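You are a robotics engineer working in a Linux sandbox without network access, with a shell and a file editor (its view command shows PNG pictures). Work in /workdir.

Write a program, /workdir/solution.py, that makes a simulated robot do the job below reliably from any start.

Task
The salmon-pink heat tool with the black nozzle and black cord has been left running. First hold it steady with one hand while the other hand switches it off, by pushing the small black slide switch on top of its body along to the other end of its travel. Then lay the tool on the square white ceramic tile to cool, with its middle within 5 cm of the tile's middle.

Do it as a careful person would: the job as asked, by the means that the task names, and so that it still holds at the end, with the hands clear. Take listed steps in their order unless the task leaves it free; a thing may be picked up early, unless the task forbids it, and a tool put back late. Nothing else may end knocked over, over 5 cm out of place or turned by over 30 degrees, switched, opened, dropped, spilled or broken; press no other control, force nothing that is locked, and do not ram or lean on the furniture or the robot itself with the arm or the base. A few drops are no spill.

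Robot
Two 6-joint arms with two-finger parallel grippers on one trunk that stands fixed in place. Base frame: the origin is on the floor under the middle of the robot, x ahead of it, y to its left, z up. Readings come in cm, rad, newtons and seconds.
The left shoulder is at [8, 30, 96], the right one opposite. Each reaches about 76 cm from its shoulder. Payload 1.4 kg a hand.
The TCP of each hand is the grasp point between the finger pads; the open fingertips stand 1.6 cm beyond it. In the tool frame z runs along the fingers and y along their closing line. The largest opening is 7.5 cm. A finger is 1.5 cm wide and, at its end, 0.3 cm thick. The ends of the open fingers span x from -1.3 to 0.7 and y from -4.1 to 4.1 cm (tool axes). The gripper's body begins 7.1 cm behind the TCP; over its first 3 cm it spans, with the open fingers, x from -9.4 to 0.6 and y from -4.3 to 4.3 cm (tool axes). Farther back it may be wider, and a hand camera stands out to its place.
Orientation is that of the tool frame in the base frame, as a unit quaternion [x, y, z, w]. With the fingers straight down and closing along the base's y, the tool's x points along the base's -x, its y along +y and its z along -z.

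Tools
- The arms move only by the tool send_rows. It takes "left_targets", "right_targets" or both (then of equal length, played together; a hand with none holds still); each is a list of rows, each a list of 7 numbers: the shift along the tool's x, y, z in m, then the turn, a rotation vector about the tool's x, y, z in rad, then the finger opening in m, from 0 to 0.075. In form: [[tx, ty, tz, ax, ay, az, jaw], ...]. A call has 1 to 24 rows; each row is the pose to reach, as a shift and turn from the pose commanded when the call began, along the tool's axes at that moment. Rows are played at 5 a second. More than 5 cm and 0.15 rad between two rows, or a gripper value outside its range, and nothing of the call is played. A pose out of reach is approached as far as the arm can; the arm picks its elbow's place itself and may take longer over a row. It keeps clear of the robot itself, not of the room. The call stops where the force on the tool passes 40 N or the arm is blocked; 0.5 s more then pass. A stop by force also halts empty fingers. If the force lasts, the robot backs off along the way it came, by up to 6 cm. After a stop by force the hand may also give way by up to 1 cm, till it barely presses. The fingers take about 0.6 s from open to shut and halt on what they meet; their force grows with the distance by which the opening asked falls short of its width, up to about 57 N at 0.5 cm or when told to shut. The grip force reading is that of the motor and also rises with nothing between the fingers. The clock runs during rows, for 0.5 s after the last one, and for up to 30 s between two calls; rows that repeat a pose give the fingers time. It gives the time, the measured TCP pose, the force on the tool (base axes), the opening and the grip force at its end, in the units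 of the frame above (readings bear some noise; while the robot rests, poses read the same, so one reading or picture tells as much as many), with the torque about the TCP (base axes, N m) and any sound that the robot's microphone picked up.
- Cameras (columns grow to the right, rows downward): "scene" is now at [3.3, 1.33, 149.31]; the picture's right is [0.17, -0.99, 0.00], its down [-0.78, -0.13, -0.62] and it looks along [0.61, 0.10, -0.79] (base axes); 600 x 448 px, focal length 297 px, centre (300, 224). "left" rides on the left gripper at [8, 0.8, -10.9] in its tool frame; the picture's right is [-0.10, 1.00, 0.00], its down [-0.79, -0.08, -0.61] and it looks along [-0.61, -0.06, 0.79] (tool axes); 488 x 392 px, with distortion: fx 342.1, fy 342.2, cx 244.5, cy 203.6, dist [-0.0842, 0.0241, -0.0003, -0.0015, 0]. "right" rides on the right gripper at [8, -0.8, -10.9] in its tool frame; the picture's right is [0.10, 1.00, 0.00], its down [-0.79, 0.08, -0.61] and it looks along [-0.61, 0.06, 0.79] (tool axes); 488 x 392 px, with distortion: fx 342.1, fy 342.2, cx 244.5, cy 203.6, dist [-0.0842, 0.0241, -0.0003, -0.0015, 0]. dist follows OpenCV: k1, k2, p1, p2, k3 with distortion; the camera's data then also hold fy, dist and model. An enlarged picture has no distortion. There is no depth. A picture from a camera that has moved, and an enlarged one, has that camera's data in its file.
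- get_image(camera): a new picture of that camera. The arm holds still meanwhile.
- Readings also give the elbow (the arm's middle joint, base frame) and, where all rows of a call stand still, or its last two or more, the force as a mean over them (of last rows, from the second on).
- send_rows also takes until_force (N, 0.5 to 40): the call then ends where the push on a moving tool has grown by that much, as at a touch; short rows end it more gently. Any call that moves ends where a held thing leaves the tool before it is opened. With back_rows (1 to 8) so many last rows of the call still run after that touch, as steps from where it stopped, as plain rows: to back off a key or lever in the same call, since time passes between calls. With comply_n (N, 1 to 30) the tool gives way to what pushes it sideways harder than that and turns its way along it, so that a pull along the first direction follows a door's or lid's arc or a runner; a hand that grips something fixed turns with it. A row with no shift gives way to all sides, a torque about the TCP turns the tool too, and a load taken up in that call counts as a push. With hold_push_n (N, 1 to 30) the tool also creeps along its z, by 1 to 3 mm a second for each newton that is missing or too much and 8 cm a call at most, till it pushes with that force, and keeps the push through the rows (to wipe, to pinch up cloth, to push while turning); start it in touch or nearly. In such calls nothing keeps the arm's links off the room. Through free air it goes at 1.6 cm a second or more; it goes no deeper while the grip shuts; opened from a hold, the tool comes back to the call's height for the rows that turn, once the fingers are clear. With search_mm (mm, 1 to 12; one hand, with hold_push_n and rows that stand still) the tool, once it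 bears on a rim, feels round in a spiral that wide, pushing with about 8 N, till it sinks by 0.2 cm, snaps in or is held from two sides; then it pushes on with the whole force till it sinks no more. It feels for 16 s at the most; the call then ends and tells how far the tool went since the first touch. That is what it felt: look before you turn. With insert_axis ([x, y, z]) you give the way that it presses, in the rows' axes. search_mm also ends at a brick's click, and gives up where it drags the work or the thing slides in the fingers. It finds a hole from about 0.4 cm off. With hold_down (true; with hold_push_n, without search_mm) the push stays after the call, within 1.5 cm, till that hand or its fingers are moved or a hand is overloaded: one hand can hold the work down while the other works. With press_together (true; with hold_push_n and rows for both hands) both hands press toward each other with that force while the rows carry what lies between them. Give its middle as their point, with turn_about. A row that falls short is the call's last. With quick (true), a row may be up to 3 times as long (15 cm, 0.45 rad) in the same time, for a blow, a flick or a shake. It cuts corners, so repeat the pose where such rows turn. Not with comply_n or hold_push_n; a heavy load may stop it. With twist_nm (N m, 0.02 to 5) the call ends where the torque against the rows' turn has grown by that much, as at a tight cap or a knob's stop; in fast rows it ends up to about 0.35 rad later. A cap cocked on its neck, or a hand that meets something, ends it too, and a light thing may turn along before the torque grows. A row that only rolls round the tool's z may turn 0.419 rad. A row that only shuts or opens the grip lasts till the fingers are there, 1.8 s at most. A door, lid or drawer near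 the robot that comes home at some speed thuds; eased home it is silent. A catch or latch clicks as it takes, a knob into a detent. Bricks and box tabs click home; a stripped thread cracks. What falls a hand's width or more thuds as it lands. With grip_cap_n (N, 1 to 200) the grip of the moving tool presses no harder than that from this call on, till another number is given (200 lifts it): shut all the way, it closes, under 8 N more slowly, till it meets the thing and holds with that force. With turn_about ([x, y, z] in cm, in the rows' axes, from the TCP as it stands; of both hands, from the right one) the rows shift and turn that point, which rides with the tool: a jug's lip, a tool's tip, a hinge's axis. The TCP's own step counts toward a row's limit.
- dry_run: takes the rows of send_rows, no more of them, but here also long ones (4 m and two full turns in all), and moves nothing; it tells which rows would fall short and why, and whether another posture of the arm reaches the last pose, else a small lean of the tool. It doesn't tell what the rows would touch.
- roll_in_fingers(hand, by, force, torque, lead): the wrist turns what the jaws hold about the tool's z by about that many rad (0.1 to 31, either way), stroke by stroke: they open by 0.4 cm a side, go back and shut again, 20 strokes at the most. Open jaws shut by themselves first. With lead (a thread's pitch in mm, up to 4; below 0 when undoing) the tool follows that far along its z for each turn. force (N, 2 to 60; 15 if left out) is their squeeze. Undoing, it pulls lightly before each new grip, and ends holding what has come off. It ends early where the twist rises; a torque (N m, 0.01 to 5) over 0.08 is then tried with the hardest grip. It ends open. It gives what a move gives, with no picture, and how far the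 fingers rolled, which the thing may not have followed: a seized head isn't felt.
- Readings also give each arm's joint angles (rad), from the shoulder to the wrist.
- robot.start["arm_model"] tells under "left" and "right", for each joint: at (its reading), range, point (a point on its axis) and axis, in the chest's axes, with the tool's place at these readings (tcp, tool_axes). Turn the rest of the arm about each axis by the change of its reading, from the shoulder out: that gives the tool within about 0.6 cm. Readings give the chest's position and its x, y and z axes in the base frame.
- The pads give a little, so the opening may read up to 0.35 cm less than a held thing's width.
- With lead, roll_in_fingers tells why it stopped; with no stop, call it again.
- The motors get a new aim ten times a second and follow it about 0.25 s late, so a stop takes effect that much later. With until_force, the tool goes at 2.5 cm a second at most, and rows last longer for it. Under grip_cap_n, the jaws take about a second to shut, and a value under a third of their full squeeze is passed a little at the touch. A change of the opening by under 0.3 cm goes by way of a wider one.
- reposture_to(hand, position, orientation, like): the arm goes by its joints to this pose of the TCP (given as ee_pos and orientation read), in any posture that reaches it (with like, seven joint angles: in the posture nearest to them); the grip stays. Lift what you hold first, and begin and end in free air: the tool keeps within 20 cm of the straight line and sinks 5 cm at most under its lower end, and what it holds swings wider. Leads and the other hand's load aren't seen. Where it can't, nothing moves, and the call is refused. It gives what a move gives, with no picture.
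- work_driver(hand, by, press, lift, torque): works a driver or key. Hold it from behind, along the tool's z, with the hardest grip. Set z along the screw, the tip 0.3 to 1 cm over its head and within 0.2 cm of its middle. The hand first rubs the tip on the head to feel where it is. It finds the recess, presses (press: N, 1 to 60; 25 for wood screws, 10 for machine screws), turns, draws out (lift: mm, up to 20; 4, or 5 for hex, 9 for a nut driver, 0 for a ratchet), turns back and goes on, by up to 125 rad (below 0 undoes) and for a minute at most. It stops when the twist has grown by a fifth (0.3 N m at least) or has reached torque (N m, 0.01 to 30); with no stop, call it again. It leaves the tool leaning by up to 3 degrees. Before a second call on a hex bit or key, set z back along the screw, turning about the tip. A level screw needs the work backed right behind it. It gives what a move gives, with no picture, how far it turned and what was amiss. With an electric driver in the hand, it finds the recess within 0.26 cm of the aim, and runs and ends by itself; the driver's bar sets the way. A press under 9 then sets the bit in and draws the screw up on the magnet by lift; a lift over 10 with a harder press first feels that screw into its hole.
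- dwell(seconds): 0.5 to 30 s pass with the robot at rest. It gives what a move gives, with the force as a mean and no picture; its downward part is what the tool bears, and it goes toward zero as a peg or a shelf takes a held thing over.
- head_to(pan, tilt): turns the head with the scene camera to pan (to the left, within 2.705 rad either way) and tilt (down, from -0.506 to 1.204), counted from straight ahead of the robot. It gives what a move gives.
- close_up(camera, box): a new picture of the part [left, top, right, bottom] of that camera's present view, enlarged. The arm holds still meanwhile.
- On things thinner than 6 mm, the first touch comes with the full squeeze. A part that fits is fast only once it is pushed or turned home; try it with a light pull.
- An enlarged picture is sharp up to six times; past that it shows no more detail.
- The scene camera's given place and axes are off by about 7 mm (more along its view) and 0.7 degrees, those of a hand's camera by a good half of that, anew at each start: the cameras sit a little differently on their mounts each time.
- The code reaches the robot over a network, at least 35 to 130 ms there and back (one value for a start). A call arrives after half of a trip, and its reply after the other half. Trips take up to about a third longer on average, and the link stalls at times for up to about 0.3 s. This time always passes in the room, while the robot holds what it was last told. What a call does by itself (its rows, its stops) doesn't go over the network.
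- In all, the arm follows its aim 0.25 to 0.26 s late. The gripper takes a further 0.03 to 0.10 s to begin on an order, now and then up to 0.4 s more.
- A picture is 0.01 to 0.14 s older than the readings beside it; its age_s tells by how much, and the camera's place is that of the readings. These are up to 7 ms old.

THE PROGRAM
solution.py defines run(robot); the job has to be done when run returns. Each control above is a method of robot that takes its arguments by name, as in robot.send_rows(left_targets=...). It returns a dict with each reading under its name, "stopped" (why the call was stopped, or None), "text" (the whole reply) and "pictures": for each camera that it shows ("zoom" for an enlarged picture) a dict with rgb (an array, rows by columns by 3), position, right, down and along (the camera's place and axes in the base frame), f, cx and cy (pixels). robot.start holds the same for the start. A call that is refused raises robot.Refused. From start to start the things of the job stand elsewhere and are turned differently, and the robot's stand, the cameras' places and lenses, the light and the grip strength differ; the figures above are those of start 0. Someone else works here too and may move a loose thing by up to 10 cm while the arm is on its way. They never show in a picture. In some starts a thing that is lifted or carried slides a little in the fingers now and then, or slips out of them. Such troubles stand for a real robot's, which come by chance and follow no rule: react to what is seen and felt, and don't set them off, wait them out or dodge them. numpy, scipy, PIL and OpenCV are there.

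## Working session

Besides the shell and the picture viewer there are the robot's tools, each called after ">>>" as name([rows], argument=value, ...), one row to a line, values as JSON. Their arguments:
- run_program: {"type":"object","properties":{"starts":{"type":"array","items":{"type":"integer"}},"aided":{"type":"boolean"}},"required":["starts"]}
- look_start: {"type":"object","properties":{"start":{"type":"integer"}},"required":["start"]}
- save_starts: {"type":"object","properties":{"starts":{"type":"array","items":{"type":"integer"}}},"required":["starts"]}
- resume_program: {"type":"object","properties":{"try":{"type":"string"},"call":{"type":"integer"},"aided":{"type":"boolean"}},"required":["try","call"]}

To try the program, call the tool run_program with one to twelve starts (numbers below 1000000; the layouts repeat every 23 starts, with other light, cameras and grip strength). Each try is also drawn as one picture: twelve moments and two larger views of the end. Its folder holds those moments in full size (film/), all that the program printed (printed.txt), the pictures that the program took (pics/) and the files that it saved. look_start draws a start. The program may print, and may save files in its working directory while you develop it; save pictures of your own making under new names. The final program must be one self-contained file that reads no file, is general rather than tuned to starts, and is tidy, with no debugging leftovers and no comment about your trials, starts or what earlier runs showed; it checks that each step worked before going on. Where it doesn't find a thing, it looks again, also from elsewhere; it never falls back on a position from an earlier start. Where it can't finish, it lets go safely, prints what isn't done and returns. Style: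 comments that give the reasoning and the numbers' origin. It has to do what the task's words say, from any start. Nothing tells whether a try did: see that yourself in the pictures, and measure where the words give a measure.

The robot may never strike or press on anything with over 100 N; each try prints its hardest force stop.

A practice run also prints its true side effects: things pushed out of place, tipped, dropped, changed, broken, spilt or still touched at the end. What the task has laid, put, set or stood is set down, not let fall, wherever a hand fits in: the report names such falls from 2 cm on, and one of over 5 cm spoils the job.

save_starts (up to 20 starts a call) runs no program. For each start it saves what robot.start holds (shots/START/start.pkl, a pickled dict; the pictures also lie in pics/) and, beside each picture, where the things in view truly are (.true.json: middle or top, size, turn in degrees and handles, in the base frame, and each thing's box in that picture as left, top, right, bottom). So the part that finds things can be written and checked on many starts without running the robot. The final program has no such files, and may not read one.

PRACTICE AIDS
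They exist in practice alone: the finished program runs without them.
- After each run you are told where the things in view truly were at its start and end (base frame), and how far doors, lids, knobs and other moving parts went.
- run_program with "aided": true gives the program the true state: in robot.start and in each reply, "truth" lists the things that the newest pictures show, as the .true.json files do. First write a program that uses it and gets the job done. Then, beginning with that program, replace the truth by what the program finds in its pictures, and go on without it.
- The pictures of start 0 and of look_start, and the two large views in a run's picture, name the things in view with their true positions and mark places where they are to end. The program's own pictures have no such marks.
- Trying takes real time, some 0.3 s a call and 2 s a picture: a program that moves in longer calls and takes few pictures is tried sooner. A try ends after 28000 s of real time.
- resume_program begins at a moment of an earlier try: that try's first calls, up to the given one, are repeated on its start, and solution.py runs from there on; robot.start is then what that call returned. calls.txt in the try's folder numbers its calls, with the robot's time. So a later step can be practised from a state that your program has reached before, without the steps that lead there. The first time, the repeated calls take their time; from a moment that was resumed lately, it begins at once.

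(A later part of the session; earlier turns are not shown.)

View /workdir/dev/m0.png

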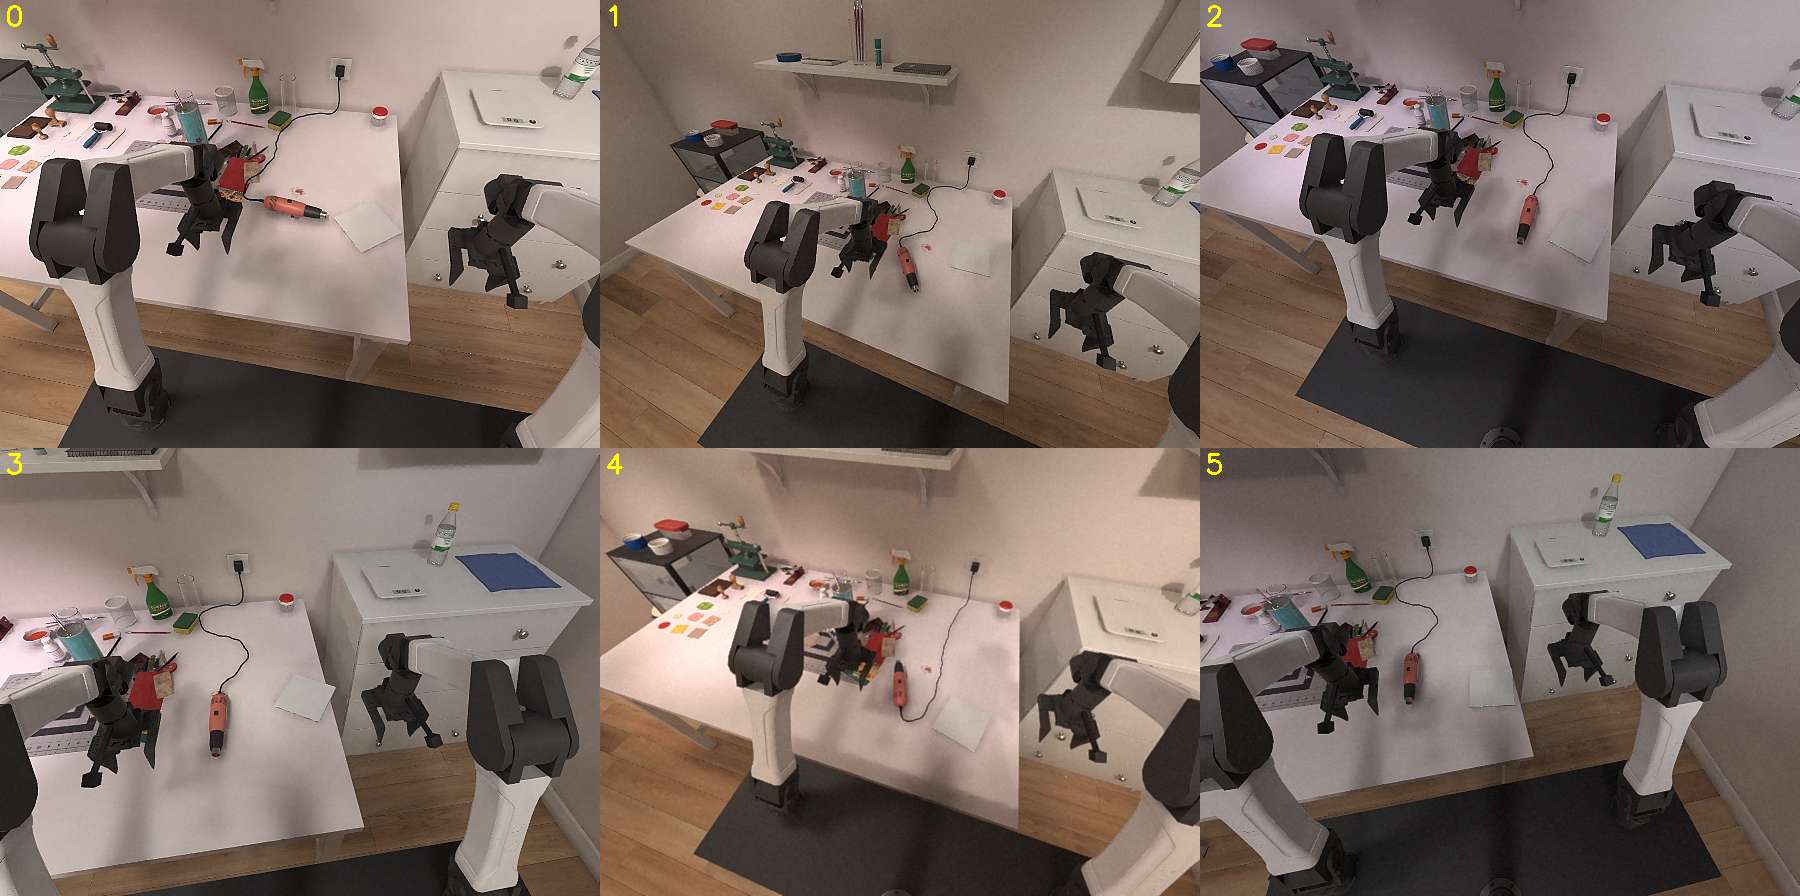

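View /workdir/dev/m1.png

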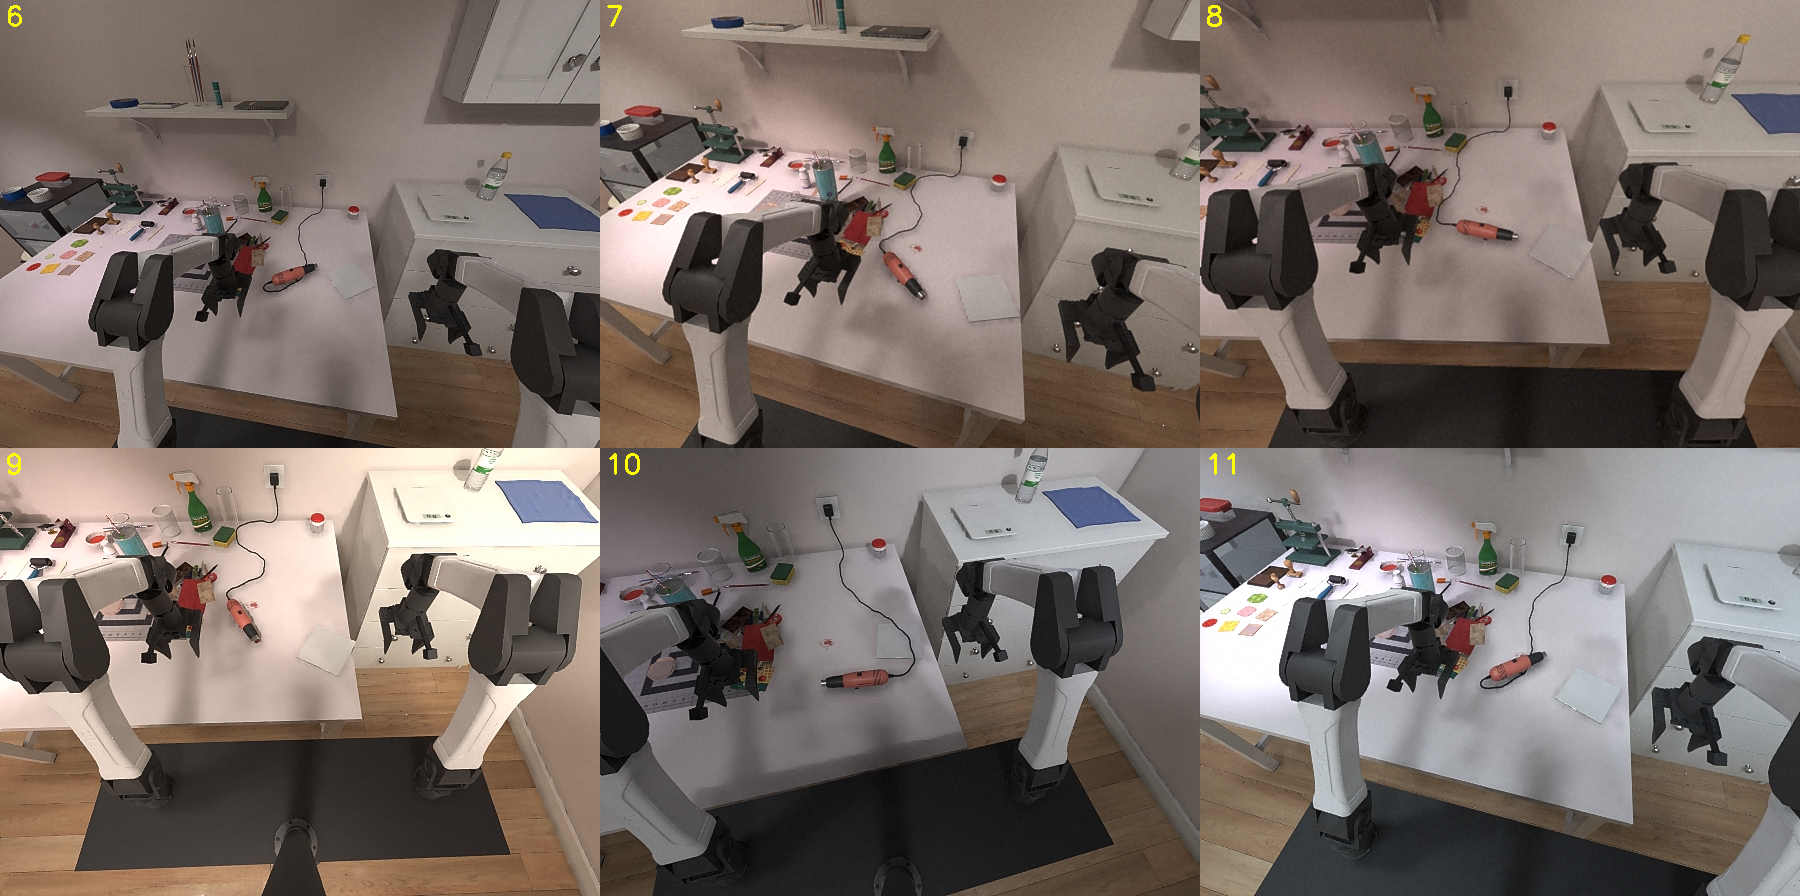

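View /workdir/dev/m2.png

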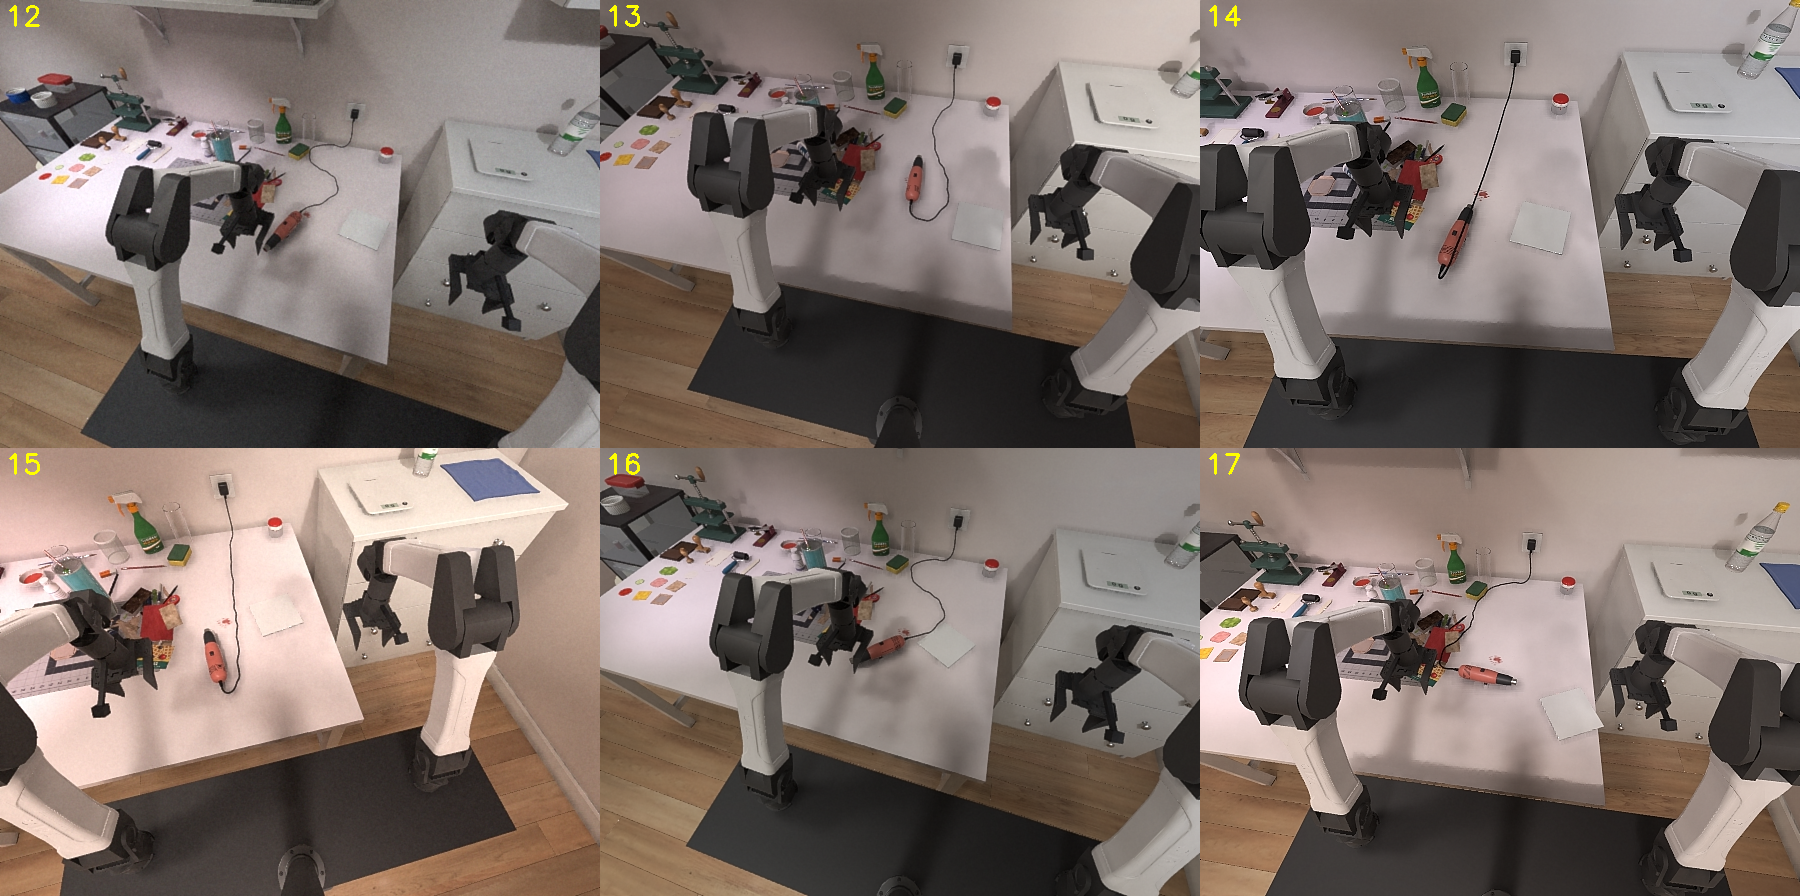

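View /workdir/dev/m3.png

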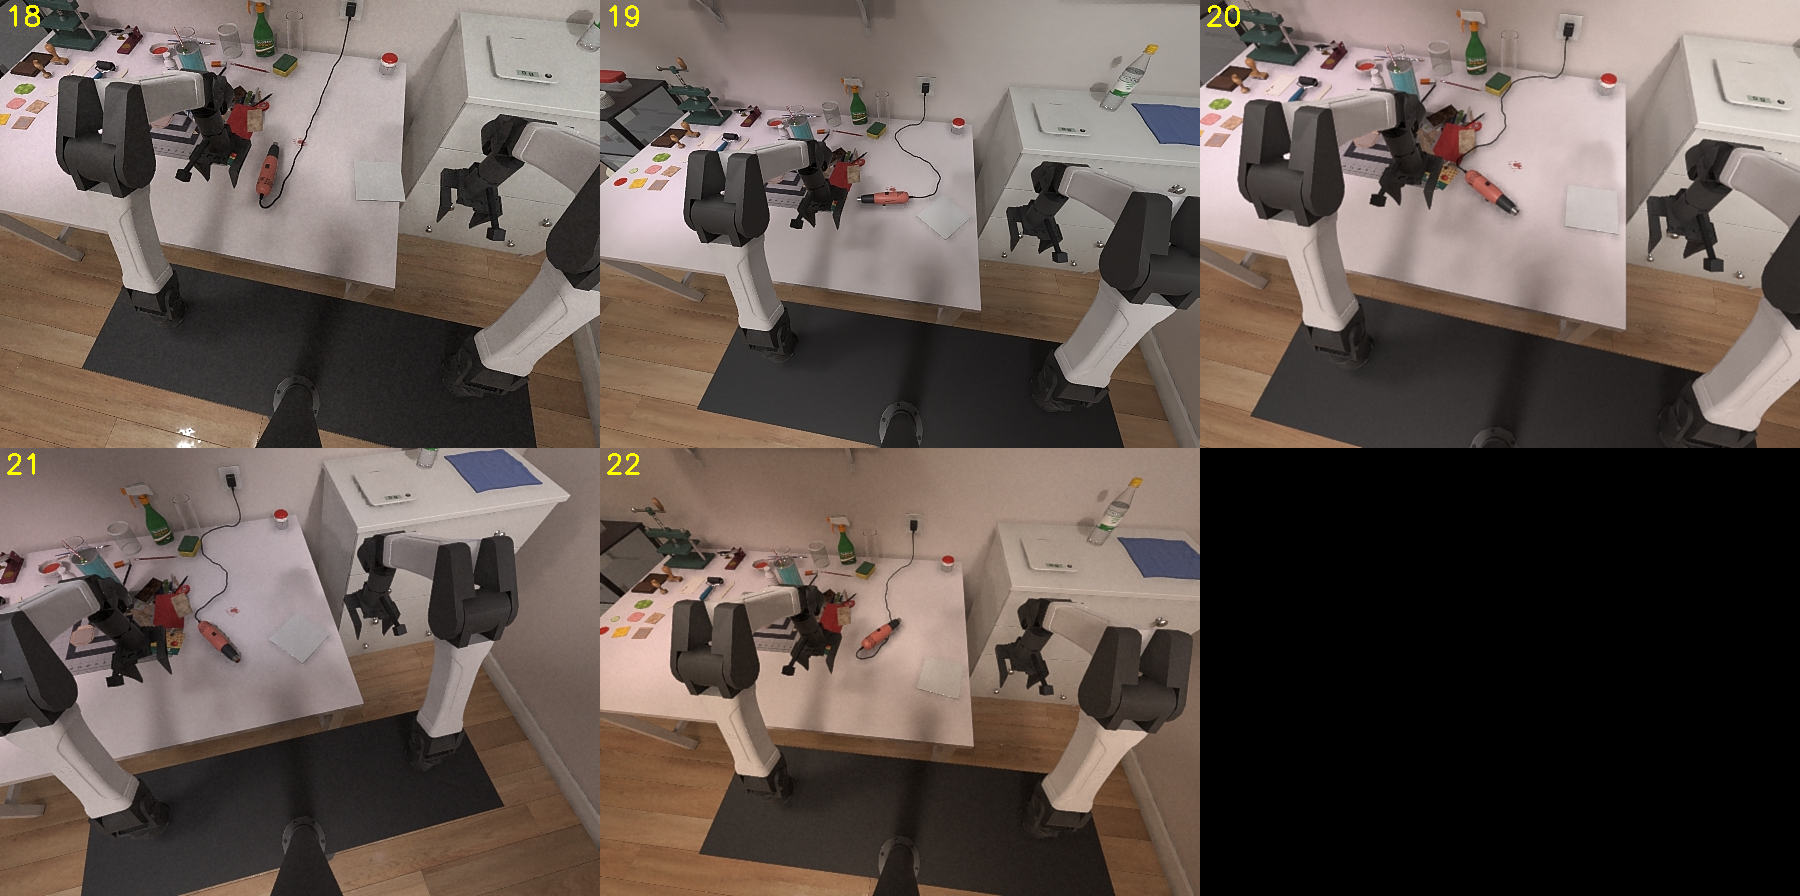

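```bash
cd /workdir; cat > solution.py <<'E'
import numpy as np, pickle
def run(robot):
    s=robot.start
    print(s.get('truth'))
    def proj(p,P):
        d=np.array(P)-p['position']
        z=d@p['along']
        return p['cx']+p['f']*(d@p['right'])/z, p['cy']+p['f']*(d@p['down'])/z
    tr=s['truth']
    things=tr['things'] if isinstance(tr,dict) else tr
    tool=[t for t in things if t['name']=='craft heat tool'][0]
    tile=[t for t in things if t['name']=='drying tile'][0]
    p=s['pictures']['scene']
    u,v=proj(p,tool['centre'])
    r=robot.close_up(camera='scene',box=[int(u-50),int(v-37),int(u+50),int(v+38)])
    print(r.keys()); print(r['text']); print({k:(v.shape if k=='rgb' else v) for k,v in r['pictures']['zoom'].items()})
    u,v=proj(p,tile['top'])
    r=robot.close_up(camera='scene',box=[int(u-60),int(v-45),int(u+60),int(v+45)])
    r=robot.dwell(seconds=1)
    print(r['text'])
    print(r.keys())
    r=robot.dry_run(left_targets=[[-0.15,-0.15,-0.05,0,0,0,0.075],[-0.25,-0.15,-0.05,0,0,0,0.075]])
    print(r)
    r=robot.send_rows(left_targets=[[-0.03*k,-0.03*k,-0.01*k,0,0.1*k,0,0.075] for k in range(1,6)])
    print(r['text'], r['pictures'].keys())
    r=robot.get_image(camera='left')
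    print(r['text'])
    r=robot.close_up(camera='left',box=[100,100,400,340])
    print({k:(v.shape if k=='rgb' else v) for k,v in r['pictures']['zoom'].items()})
E
```

```text
(no output)
```

>>> run_program(starts=[0], aided=true)

```text
start 0: the program ran to its end; ended at 3 s after 7 calls; force stops 0; side effects: none; picture: runs/003_start0/film.png
truly, at the start (base frame, cm): craft heat tool middle [63.8, 14.6, 78.5], turned 82.0 degrees; drying tile top [62.1, -8.9, 76.7], turned 38.0 degrees; printed box card middle [64.3, 38.0, 76.2], turned -108.0 degrees; pale paper offcut middle [68.2, 33.8, 76.0], its own corners [[68.1, 35.6, 76.0], [67.3, 32.6, 76.0], [68.4, 32.1, 76.0], [68.9, 34.8, 76.0]], 100% lying open; kraft paper offcut middle [69.0, 34.0, 76.0], its own corners [[68.3, 35.8, 76.0], [67.9, 32.5, 76.0], [69.8, 32.1, 76.0], [70.1, 35.6, 76.0]], 100% lying open; ceramic drying tile middle [62.1, -8.9, 76.3], turned 38.0 degrees; red painted card middle [77.7, 36.7, 77.0], turned -4.0 degrees; dyed paper sheet middle [79.4, 32.3, 76.8], its own corners [[73.8, 33.5, 76.5], [75.5, 28.4, 76.0], [85.0, 31.2, 77.2], [83.1, 36.1, 77.5]], 100% lying open
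truly, at the end (base frame, cm): craft heat tool middle [63.8, 14.6, 78.5], turned 82.0 degrees; heat tool switch middle [64.0, 15.5, 81.2], slid to 0.9 (shut 0.0, open 0.9); drying tile top [62.1, -8.9, 76.7], turned 38.0 degrees; printed box card middle [64.3, 38.0, 76.2], turned -108.0 degrees; pale paper offcut middle [68.2, 33.8, 76.0], its own corners [[68.1, 35.6, 76.0], [67.3, 32.6, 76.0], [68.4, 32.1, 76.0], [68.9, 34.8, 76.0]], 100% lying open; kraft paper offcut middle [69.0, 34.0, 76.0], its own corners [[68.3, 35.8, 76.0], [67.9, 32.5, 76.0], [69.8, 32.1, 76.0], [70.1, 35.6, 76.0]], 100% lying open; ceramic drying tile middle [62.1, -8.9, 76.3], turned 38.0 degrees; red painted card middle [77.7, 36.7, 77.0], turned -4.0 degrees; dyed paper strip middle [73.9, 44.6, 76.6], its own corners [[70.5, 42.8, 77.0], [71.4, 41.2, 77.3], [77.4, 46.5, 76.3], [77.4, 46.5, 76.3]], 100% lying open; dyed paper sheet middle [79.4, 32.3, 76.8], its own corners [[73.8, 33.5, 76.5], [75.5, 28.4, 76.0], [85.0, 31.2, 77.2], [83.1, 36.1, 77.5]], 100% lying open; wide paper strip middle [76.8, 45.2, 76.2], its own corners [[68.6, 48.1, 76.2], [68.1, 45.0, 76.2], [85.3, 42.4, 76.2], [85.2, 45.4, 76.2]], 100% lying open; dyed paper strip middle [75.9, 47.3, 76.3], its own corners [[70.6, 45.8, 76.2], [71.1, 44.6, 76.4], [81.1, 48.6, 76.4], [80.8, 50.1, 76.3]], 100% lying open; dyed paper strip middle [77.3, 46.7, 76.3], its own corners [[79.1, 50.0, 76.2], [74.2, 44.5, 76.6], [75.3, 43.3, 76.6], [80.5, 48.9, 76.2]], 100% lying open; dyed paper strip middle [79.6, 47.0, 76.2], its own corners [[81.8, 51.1, 76.2], [76.1, 44.0, 76.2], [77.6, 42.9, 76.2], [83.1, 50.2, 76.2]], 100% lying open; red tape runner middle [86.9, 32.0, 76.6], turned -90.0 degrees
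truly, parts that move: heat tool switch slides from 0 (shut) to 9 (open) mm: 9 at the start, 9 to 9 on the way, 9 at the end
ted box card', 'centre': [64.3, 38.0, 76.2], 'size': [11.2, 8.8, 0.0], 'yaw': -108.0, 'tilt': 0, 'foot_top_z': [76.2, 76.2]}, {'name': 'pale paper offcut', 'centre': [68.2, 33.8, 76.0], 'corners': [[68.9, 34.8, 76.0], [68.1, 35.6, 76.0], [67.3, 32.6, 76.0], [68.4, 32.1, 76.0]], 'top_z': 76.0, 'own_corners': [[68.1, 35.6, 76.0], [67.3, 32.6, 76.0], [68.4, 32.1, 76.0], [68.9, 34.8, 76.0]], 'lies_open': 1.0}, {'name': 'kraft paper offcut', 'centre': [69.0, 34.0, 76.0], 'corners': [[70.1, 35.6, 76.0], [68.3, 35.8, 76.0], [67.9, 32.5, 76.0], [69.8, 32.1, 76.0]], 'top_z': 76.0, 'own_corners': [[68.3, 35.8, 76.0], [67.9, 32.5, 76.0], [69.8, 32.1, 76.0], [70.1, 35.6, 76.0]], 'lies_open': 1.0}, {'name': 'ceramic drying tile', 'centre': [62.1, -8.9, 76.3], 'size': [15.0, 15.0, 0.7], 'yaw': 38.0, 'tilt': 0, 'foot_top_z': [76.0, 76.7]}, {'name': 'red painted card', 'centre': [77.7, 36.7, 77.0], 'size': [15.2, 10.7, 0.0], 'yaw': -4.0, 'tilt': 6, 'foot_top_z': [76.0, 78.0]}, {'name': 'dyed paper sheet', 'centre': [79.4, 32.3, 76.8], 'corners': [[85.0, 31.2, 77.2], [83.1, 36.1, 77.5], [73.8, 33.5, 76.5], [75.5, 28.4, 76.0]], 'top_z': 77.5, 'own_corners': [[73.8, 33.5, 76.5], [75.5, 28.4, 76.0], [85.0, 31.2, 77.2], [83.1, 36.1, 77.5]], 'lies_open': 1.0}], 'pictures': {}}
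time_s: 3.0
left_ee_pos: [44.92, 24.7, 90.61]
left_orientation: [0.006, 0.997, 0.004, -0.083]
left_wrist_force: [-10.4, 1.7, -1.9]
left_moment: [0.02, -0.06, -0.06]
left_width: 7.5
left_gripper_force: 0.1
left_joint angles: [0.119, 0.878, 0.0, 0.902, 1.525, 1.559, 0.105]
left_elbow: [28.2, 27.38, 112.78]
left hand out of reach, approached as far as the arm can: row 2 (row 2: joint 4 at its end (1 is at the shoulder); short by 1.1 cm and 0.017 rad)
right_ee_pos: [39.38, -30.08, 88.52]
right_orientation: [0.0, 1.0, 0.003, -0.007]
right_wrist_force: [0.2, 0.2, -0.1]
right_moment: [-0.02, -0.02, 0.03]
right_width: 7.5
right_gripper_force: 0.2
right_joint angles: [-0.005, 0.468, 0.0, 1.628, 1.059, 1.564, -0.005]
right_elbow: [19.89, -30.09, 119.6]
left joints allow a turn about the tool's z of: [2.269, -1.92]
chest position: [-0.01, -0.01, 96.0]
chest axes: [[1.0, 0.0, 0.0], [0.0, 1.0, 0.0], [0.0, 0.0, 1.0]]
head pan, tilt: [0.166, 0.908] dict_keys([])
taken
{'position': array([ 38.84,  25.46, 102.77]), 'right': array([ 0.1109,  0.9938, -0.0095]), 'down': array([ 0.8751, -0.0931,  0.4748]), 'along': array([ 0.4709, -0.0609, -0.88  ]), 'f': 540.7, 'cx': 234.0, 'cy': 168.5, 'age_s': 0.109, 'rgb': (392, 488, 3)}
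```

```bash
cd /workdir; ls -R runs/003_start0; cat runs/003_start0/calls.txt; python3 - <<'E'
import re
t=open('/workdir/runs/003_start0/printed.txt').read()
for l in t.split('\n'):
    print(l[:900])
E
```

```text
runs/003_start0:
calls.txt
film
film.png
pics
printed.txt
solution.py

runs/003_start0/film:
00_0s.png
01_0s.png
02_0s.png
03_0s.png
04_0s.png
05_0s.png
06_3s.png
07_3s.png
08_3s.png
09_3s.png
10_3s.png
11_3s.png

runs/003_start0/pics:
000_left.json
000_left.png
000_right.json
000_right.png
000_scene.json
000_scene.png
001_zoom.json
001_zoom.png
002_zoom.json
002_zoom.png
006_left.json
006_left.png
007_zoom.json
007_zoom.png
1 0.1 s close_up
2 0.2 s close_up
3 1.9 s dwell
4 2.0 s dry_run
5 3.0 s send_rows
6 3.1 s get_image
7 3.3 s close_up
[{'name': 'craft heat tool', 'centre': [63.8, 14.6, 78.5], 'size': [21.4, 4.8, 4.8], 'yaw': 82.0, 'tilt': 2, 'foot_top_z': [76.0, 81.0]}, {'name': 'drying tile', 'top': [62.1, -8.9, 76.7], 'size': [13.0, 13.0], 'yaw': 38.0}, {'name': 'printed box card', 'centre': [64.3, 38.0, 76.2], 'size': [11.2, 8.8, 0.0], 'yaw': -108.0, 'tilt': 0, 'foot_top_z': [76.2, 76.2]}, {'name': 'pale paper offcut', 'centre': [68.2, 33.8, 76.0], 'corners': [[68.9, 34.8, 76.0], [68.1, 35.6, 76.0], [67.3, 32.6, 76.0], [68.4, 32.1, 76.0]], 'top_z': 76.0, 'own_corners': [[68.1, 35.6, 76.0], [67.3, 32.6, 76.0], [68.4, 32.1, 76.0], [68.9, 34.8, 76.0]], 'lies_open': 1.0}, {'name': 'kraft paper offcut', 'centre': [69.0, 34.0, 76.0], 'corners': [[70.1, 35.6, 76.0], [68.3, 35.8, 76.0], [67.9, 32.5, 76.0], [69.8, 32.1, 76.0]], 'top_z': 76.0, 'own_corners': [[68.3, 35.8, 76.0], [67.9, 32.5, 76.0], [69.8, 32.1, 76.0], [70.1,
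dict_keys(['stopped', 'text', '5.97 times; it has an f, cx and cy of its own', 'truth', 'pictures'])
5.97 times; it has an f, cx and cy of its own
{'position': array([  3.3 ,   1.33, 149.31]), 'right': array([ 0.1655, -0.9862,  0.    ]), 'down': array([-0.7767, -0.1303, -0.6163]), 'along': array([ 0.6078,  0.102 , -0.7875]), 'f': 1771.6, 'cx': 359.7, 'cy': 322.6, 'age_s': 0.138, 'rgb': (448, 600, 3)}
time_s: 1.9
left_ee_pos: [39.69, 29.94, 88.55]
left_orientation: [0.004, 1.0, 0.002, 0.0]
left_wrist_force: [0.7, 0.2, 0.4]
left_mean force: [0.14, -0.39, 0.14]
left_moment: [-0.02, -0.01, -0.02]
left_width: 7.5
left_gripper_force: 0.0
left_joint angles: [0.003, 0.466, 0.0, 1.627, 1.049, 1.574, -0.005]
left_elbow: [19.79, 29.99, 119.61]
right_ee_pos: [39.38, -30.06, 88.52]
right_orientation: [0.0, 1.0, 0.003, -0.007]
right_wrist_force: [0.8, -0.2, 0.9]
right_mean force: [-0.1, -0.1, -0.06]
right_moment: [-0.02, 0.01, 0.02]
right_width: 7.5
right_gripper_force: 0.1
right_joint angles: [-0.003, 0.468, 0.0, 1.628, 1.059, 1.564, -0.005]
right_elbow: [19.89, -30.09, 119.6]
chest position: [-0.01, -0.01, 96.0]
chest axes: [[1.0, 0.0, 0.0], [0.0, 1.0, 0.0], [0.0, 0.0, 1.0]]
head pan, tilt: [0.166, 0.908]
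dict_keys(['stopped', 'text', 'time_s', 'left_ee_pos', 'left_orientation', 'left_wrist_force', 'left_mean force', 'left_moment', 'left_width', 'left_gripper_force', 'left_joint angles', 'left_elbow', 'right_ee_pos', 'right_orientation', 'right_wrist_force', 'right_mean force', 'right_moment', 'right_width', 'right_gripper_force', 'right_joint angles', 'right_elbow', 'chest position', 'chest axes', 'head pan, tilt', 'truth', 'pictures'])
{'stopped': None, 'text': 'left hand would fall short: row 1, 2 (row 1: joint 4 at its end (1 is at the shoulder); short by 7.6 cm and 0.0 rad; no clear posture reaches the last pose from here)', 'left hand would fall short': 'row 1, 2 (row 1: joint 4 at its end (1 is at the shoulder); short by 7.6 cm and 0.0 rad; no clear posture reaches the last pose from here)', 'truth': [{'name': 'craft heat tool', 'centre': [63.8, 14.6, 78.5], 'size': [21.4, 4.8, 4.8], 'yaw': 82.0, 'tilt': 2, 'foot_top_z': [76.0, 81.0]}, {'name': 'drying tile', 'top': [62.1, -8.9, 76.7], 'size': [13.0, 13.0], 'yaw': 38.0}, {'name': 'printed box card', 'centre': [64.3, 38.0, 76.2], 'size': [11.2, 8.8, 0.0], 'yaw': -108.0, 'tilt': 0, 'foot_top_z': [76.2, 76.2]}, {'name': 'pale paper offcut', 'centre': [68.2, 33.8, 76.0], 'corners': [[68.9, 34.8, 76.0], [68.1, 35.6, 76.0], [67.3, 32.6, 76.0], [68.4, 32.1, 76.0]], 'top_
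time_s: 3.0
left_ee_pos: [44.92, 24.7, 90.61]
left_orientation: [0.006, 0.997, 0.004, -0.083]
left_wrist_force: [-10.4, 1.7, -1.9]
left_moment: [0.02, -0.06, -0.06]
left_width: 7.5
left_gripper_force: 0.1
left_joint angles: [0.119, 0.878, 0.0, 0.902, 1.525, 1.559, 0.105]
left_elbow: [28.2, 27.38, 112.78]
left hand out of reach, approached as far as the arm can: row 2 (row 2: joint 4 at its end (1 is at the shoulder); short by 1.1 cm and 0.017 rad)
right_ee_pos: [39.38, -30.08, 88.52]
right_orientation: [0.0, 1.0, 0.003, -0.007]
right_wrist_force: [0.2, 0.2, -0.1]
right_moment: [-0.02, -0.02, 0.03]
right_width: 7.5
right_gripper_force: 0.2
right_joint angles: [-0.005, 0.468, 0.0, 1.628, 1.059, 1.564, -0.005]
right_elbow: [19.89, -30.09, 119.6]
left joints allow a turn about the tool's z of: [2.269, -1.92]
chest position: [-0.01, -0.01, 96.0]
chest axes: [[1.0, 0.0, 0.0], [0.0, 1.0, 0.0], [0.0, 0.0, 1.0]]
head pan, tilt: [0.166, 0.908] dict_keys([])
taken
{'position': array([ 38.84,  25.46, 102.77]), 'right': array([ 0.1109,  0.9938, -0.0095]), 'down': array([ 0.8751, -0.0931,  0.4748]), 'along': array([ 0.4709, -0.0609, -0.88  ]), 'f': 540.7, 'cx': 234.0, 'cy': 168.5, 'age_s': 0.109, 'rgb': (392, 488, 3)}
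```

View /workdir/runs/003_start0/pics/001_zoom.png

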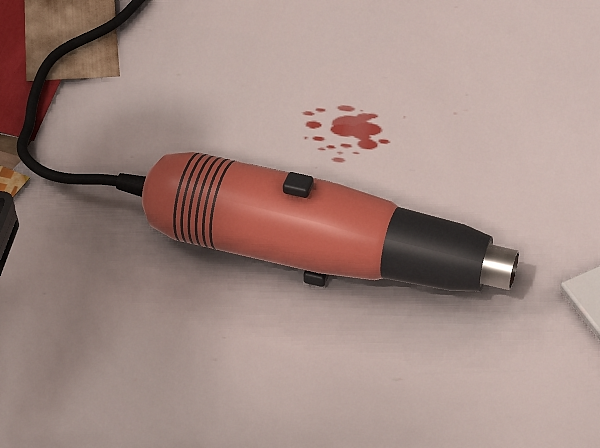

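View /workdir/runs/003_start0/pics/002_zoom.png

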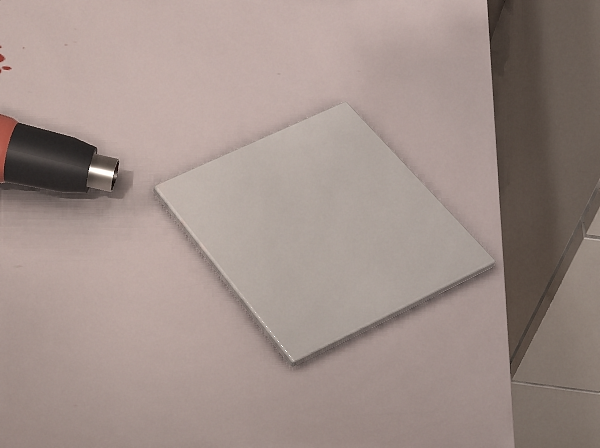

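View /workdir/runs/003_start0/pics/006_left.png

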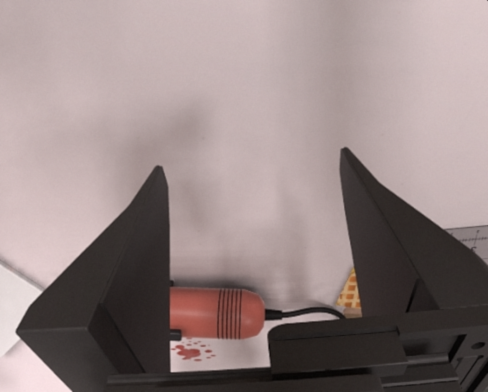

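View /workdir/runs/003_start0/film.png

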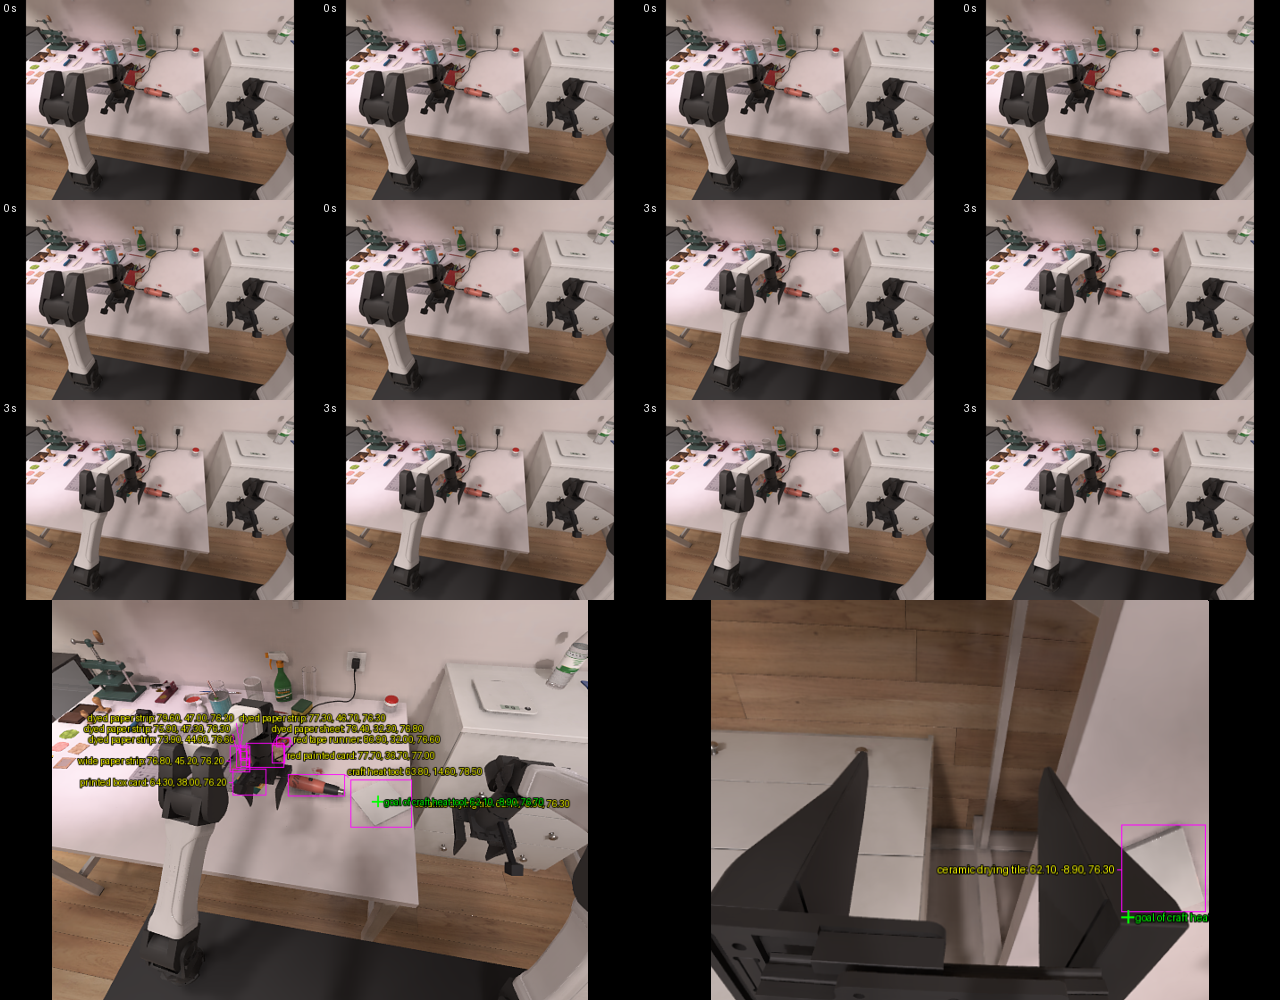

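```bash
cd /workdir; cat > dev/base.py <<'E'
import numpy as np, pickle, cv2
from scipy.spatial.transform import Rotation as Rot
def rv(v): return Rot.from_rotvec(v).as_matrix()
def pose(R,p):
    T=np.eye(4); T[:3,:3]=R; T[:3,3]=p; return T
def inv(T): return pose(T[:3,:3].T,-T[:3,:3].T@T[:3,3])
def wrap(a): return (a+np.pi)%(2*np.pi)-np.pi
D=np.radians
DOWN=np.diag([-1.,1,-1])
def orient(az,lean=0,side=0,spin=0):
    "fingers down, camera toward robot; spin about z, side lean, outward lean, azimuth (deg)"
    return rv([0,0,D(az)])@rv([0,-D(lean),0])@rv([D(side),0,0])@rv([0,0,D(spin)])@DOWN
def ik(T,side):
    sy=30 if side=='left' else -30
    R=T[:3,:3]; W=T[:3,3]+R@np.array([-4.39,0,-16.64])-np.array([6,sy,96])
    az=np.arctan2(W[1],W[0]); Ra=rv([0,0,-az])@R; z=Ra[:,2]
    lean=np.arctan2(z[0],-z[2]); sd=np.arcsin(z[1])
    M=(rv([0,-lean,0])@rv([sd,0,0])).T@Ra@DOWN
    spin=np.arctan2(M[1,0],M[0,0])
    r=np.hypot(W[0],W[1])-2-7.4*np.sin(lean); h=W[2]+7.4*np.cos(lean)
    d=np.hypot(r,h); a,b=26.39,25.23
    c=np.clip((d*d-a*a-b*b)/(2*a*b),-1,1); e=np.arccos(c)
    q2=np.arctan2(r,h)-np.arctan2(b*np.sin(e),a+b*np.cos(e)); q4=e+0.240
    q5=np.pi-lean-q2-q4
    return dict(az=az,q2=q2,q4=q4,q5=q5,sd=sd,spin=spin,slack=a+b-d)
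class H:
    def __init__(s,robot):
        s.r=robot; s.last=robot.start; s.log=[]; s.jaw={'left':7.5,'right':7.5}
        s.cmd={k:s.T(k) for k in ('left','right')}
    def T(s,k): return pose(Rot.from_quat(s.last[k+'_orientation']).as_matrix(),s.last[k+'_ee_pos'])
    def upd(s,r):
        if 'left_ee_pos' in r: s.last=r
        return r
    def go(s,k,T,jaw=None,step=3.0,astep=0.12,hold=0,verbose=True,**kw):
        if jaw is not None: s.jaw[k]=jaw
        A=s.cmd[k]; Dl=inv(A)@T; w=Rot.from_matrix(Dl[:3,:3]).as_rotvec()
        n=max(1,int(np.ceil(max(np.linalg.norm(Dl[:3,3])/step,np.linalg.norm(w)/astep))))
        P=[A@pose(rv(w*i/n),Dl[:3,3]*i/n) for i in range(1,n+1)]+[T]*hold
        for i in range(0,len(P),24):
            rows=[]
            for Q in P[i:i+24]:
                d=inv(s.cmd[k])@Q
                rows.append([*(d[:3,3]/100),*Rot.from_matrix(d[:3,:3]).as_rotvec(),s.jaw[k]/100])
            r=s.upd(s.r.send_rows(**{k+'_targets':[[float(x) for x in q] for q in rows]},**kw))
            s.cmd[k]=P[i:i+24][-1]
            if r['stopped'] or 'out of reach' in r['text']:
                print('STOP',r['stopped'],[l for l in r['text'].split('\n') if 'reach' in l]); s.cmd[k]=s.T(k); break
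        M=s.T(k)
        if verbose:
            print(f"{r['time_s']} {k} tgt",T[:3,3].round(2),'err',(M[:3,3]-T[:3,3]).round(2),'rot',np.degrees(Rot.from_matrix(M[:3,:3]@T[:3,:3].T).as_rotvec()).round(1),'F',r[k+'_wrist_force'],'w',r[k+'_width'],r[k+'_gripper_force'],'q',r[k+'_joint angles'],[l for l in r['text'].split('\n') if 'sound' in l or 'hear' in l or 'micro' in l])
        return r
    def rec(s,tag,r,cam):
        p=r['pictures'][cam]
        s.log.append(dict(tag=tag,pic=p,L=s.T('left'),R=s.T('right'),last={k:v for k,v in s.last.items() if k not in('pictures','truth')},truth=r.get('truth')))
        return p
    def pic(s,cam,tag=''): return s.rec(tag,s.upd(s.r.get_image(camera=cam)),cam)
    def zoom(s,cam,box,tag=''): return s.rec(tag,s.upd(s.r.close_up(camera=cam,box=[int(b) for b in box])),'zoom')
    def zoom_at(s,p,P,half=50,tag=''):
        u,v=proj(p,P); return s.zoom('scene',[u-half,v-half*.75,u+half,v+half*.75],tag)
    def save(s): pickle.dump(s.log,open('log.pkl','wb'))
def proj(p,P):
    d=np.array(P)-p['position']; z=d@p['along']
    return p['cx']+p['f']*(d@p['right'])/z, p['cy']+p['f']*(d@p['down'])/z
def thing(tr,name):
    for t in tr or []:
        if t['name']==name: return t
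def toolT(t):
    y=D(t['yaw']); return pose(rv([0,0,y]),t['centre'])   # x toward the rear
def grasp(u,cam_rear,alpha,roll=0,up=0.5):
    "hand pose in the heat tool's frame (x to the rear); alpha>0 leans toward the camera side"
    R=rv([0,-D(alpha),0])@DOWN
    if cam_rear: R=rv([0,0,np.pi])@R
    return pose(rv([D(roll),0,0]),[0,0,0])@pose(R,[u,0,up])
E
cat > dev/t1.py <<'E'
from base import *
import json
print(ik(pose(Rot.from_quat([0.006, 0.997, 0.004, -0.083]).as_matrix(),[44.92, 24.7, 90.61]),'left'))
def margin(q): return min(q['slack']/1.0,(1.536-abs(q['q5']))/0.08,(2.059-abs(q['spin']))/0.08,(1.536-abs(q['sd']))/0.08)
for i in range(23):
    th=json.load(open(f'../shots/{i}/pics/000_scene.true.json'))['things']
    t=thing(th,'craft heat tool'); T=toolT(t); tile=thing(th,'drying tile')['top']
    out=[]
    for al in (30,40,45):
        out.append([round(margin(ik(T@grasp(6,True,al,r),'left')),1) for r in (-15,0,15)])
    best=[]
    for cr in (True,False):
        c=[(abs(al)+2*abs(r),al,r,u) for al in range(-20,41,5) for r in range(-30,31,5) for u in (-2,0,2,4) if margin(ik(T@grasp(u,cr,al,r),'left'))>1]
        best.append(min(c) if c else None)
    d=np.array(tile[:2])-[6,30]; yaw=np.arctan2(-d[1],-d[0])
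    F=pose(rv([0,0,yaw]),[*tile[:2],79.1])
    print(i,t['centre'],t['yaw'],np.array(out).tolist(),best,'tile slack',[round(ik(F@grasp(6,True,al),'left')['slack'],1) for al in (35,40,45)])
E
cd dev; python3 t1.py | sed 's/np.float64//g'
```

```text
{'az': (-0.11897321260089336), 'q2': (0.879505099108486), 'q4': (0.9008392575862048), 'q5': (1.5272109982424311), 'sd': (-0.010719633391312593), 'spin': (0.1060456640621889), 'slack': (2.790867318493504)}
0 [63.8, 14.6, 78.5] 82.0 [[-0.1, -6.5, -12.7], [-1.0, -7.0, -12.9], [-1.6, -7.4, -13.0]] [(40, 0, -20, 0), (40, 0, -20, -2)] tile slack [(1.2), (3.2), (5.1)]
1 [54.2, 18.4, 78.4] 35.0 [[-7.3, -6.8, -10.5], [-8.8, -9.9, -13.1], [-9.6, -11.4, -14.4]] [None, (0, 0, 0, -2)] tile slack [(-2.5), (-0.6), (1.3)]
2 [55.4, 8.7, 78.4] 0.0 [[-12.2, -13.8, -15.8], [-16.0, -17.4, -19.1], [-17.8, -19.1, -20.7]] [None, (15, 15, 0, -2)] tile slack [(7.3), (9.3), (11.2)]
3 [56.5, 14.1, 78.4] -1.0 [[-13.3, -13.4, -14.9], [-16.2, -17.0, -18.3], [-18.0, -18.7, -20.0]] [None, (10, 10, 0, -2)] tile slack [(-2.2), (-0.3), (1.6)]
4 [51.8, 17.1, 78.4] -160.0 [[11.8, 14.7, 16.7], [10.7, 13.0, 15.5], [9.9, 12.1, 14.5]] [(0, 0, 0, 0), None] tile slack [(15.8), (17.8), (19.8)]
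5 [57.5, 20.2, 78.4] -1.0 [[-12.7, -13.1, -14.2], [-16.4, -16.8, -17.7], [-18.2, -18.6, -19.4]] [None, (10, 10, 0, -2)] tile slack [(12.5), (14.6), (16.5)]
6 [65.7, 14.0, 78.5] 122.0 [[5.9, 1.2, -3.8], [8.3, 3.8, -0.9], [9.4, 5.1, 0.5]] [(35, 35, 0, 4), None] tile slack [(-3.5), (-1.5), (0.4)]
7 [59.5, 16.0, 78.4] 49.0 [[-5.0, -9.8, -14.5], [-8.2, -12.3, -16.5], [-9.8, -13.6, -17.5]] [(5, -5, 0, -2), (25, 5, -10, -2)] tile slack [(3.0), (5.0), (6.9)]
8 [57.2, 8.0, 78.4] 77.0 [[4.7, -1.7, -7.9], [4.1, -2.0, -7.9], [3.6, -2.3, -8.0]] [(20, 0, -10, 2), (20, 0, -10, -2)] tile slack [(4.6), (6.6), (8.5)]
9 [59.8, 17.2, 78.4] 31.0 [[-9.7, -13.0, -16.6], [-13.4, -16.2, -19.3], [-15.2, -17.7, -20.6]] [None, (20, 20, 0, -2)] tile slack [(10.4), (12.4), (14.3)]
10 [45.3, 1.3, 78.4] -95.0 [[-8.6, -4.2, -5.1], [-10.8, -7.0, -6.8], [-11.9, -8.3, -7.7]] [(5, -5, 0, -2), (0, 0, 0, -2)] tile slack [(0.2), (2.2), (4.1)]
11 [62.0, 10.3, 78.5] 131.0 [[9.3, 5.8, 2.1], [12.5, 9.2, 5.7], [14.0, 10.8, 7.5]] [(25, 25, 0, 4), None] tile slack [(2.1), (4.1), (6.0)]
12 [57.0, 24.3, 78.4] -18.0 [[-13.1, -12.0, -12.9], [-16.7, -15.7, -15.1], [-18.3, -17.4, -16.9]] [None, (5, 5, 0, -2)] tile slack [(-0.7), (1.3), (3.2)]
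13 [62.7, 8.2, 78.4] -178.0 [[2.4, 5.4, 8.0], [6.2, 9.0, 11.6], [8.1, 10.7, 13.2]] [(25, 25, 0, 4), None] tile slack [(7.1), (9.1), (11.0)]
14 [46.2, 14.7, 78.4] 166.0 [[14.6, 18.2, 16.5], [14.3, 15.1, 14.3], [13.6, 13.0, 12.1]] [(0, 0, 0, -2), None] tile slack [(9.2), (11.2), (13.1)]
15 [53.3, 13.8, 78.4] -173.0 [[12.0, 15.5, 18.7], [11.8, 14.5, 15.8], [11.2, 13.9, 14.0]] [(0, 0, 0, 4), None] tile slack [(-2.9), (-0.9), (1.0)]
16 [56.1, 25.0, 78.4] -45.0 [[-12.0, -8.8, -9.2], [-14.8, -12.1, -10.5], [-16.2, -13.7, -11.5]] [None, (5, 5, 0, -2)] tile slack [(3.0), (5.0), (6.9)]
17 [54.0, 11.8, 78.4] 83.0 [[6.6, 3.4, -2.8], [5.7, 3.3, -2.7], [5.2, 3.1, -2.7]] [(0, 0, 0, 2), (0, 0, 0, -2)] tile slack [(8.6), (10.6), (12.5)]
18 [53.1, 21.4, 78.4] -178.0 [[14.1, 17.5, 17.4], [13.6, 16.5, 15.1], [13.3, 14.5, 13.0]] [(0, 0, 0, 2), None] tile slack [(2.5), (4.5), (6.4)]
19 [61.4, 15.9, 78.4] -79.0 [[-16.2, -11.4, -6.5], [-18.2, -13.9, -9.6], [-19.1, -15.1, -11.2]] [(15, -5, 5, -2), (35, 5, 15, -2)] tile slack [(5.9), (7.9), (9.8)]
20 [54.7, 14.8, 78.4] 58.0 [[-0.9, -3.2, -8.5], [-2.6, -5.2, -10.0], [-3.6, -6.3, -10.8]] [(0, 0, 0, -2), (0, 0, 0, -2)] tile slack [(1.7), (3.7), (5.6)]
21 [54.7, 15.2, 78.4] 32.0 [[-7.2, -8.0, -11.8], [-8.7, -11.1, -14.4], [-9.8, -12.6, -15.6]] [None, (5, 5, 0, -2)] tile slack [(7.8), (9.8), (11.7)]
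22 [64.5, 14.5, 78.5] 141.0 [[8.2, 5.4, 2.3], [11.7, 9.0, 6.1], [13.3, 10.8, 8.0]] [(25, 25, 0, 4), None] tile slack [(11.4), (13.4), (15.3)]
```

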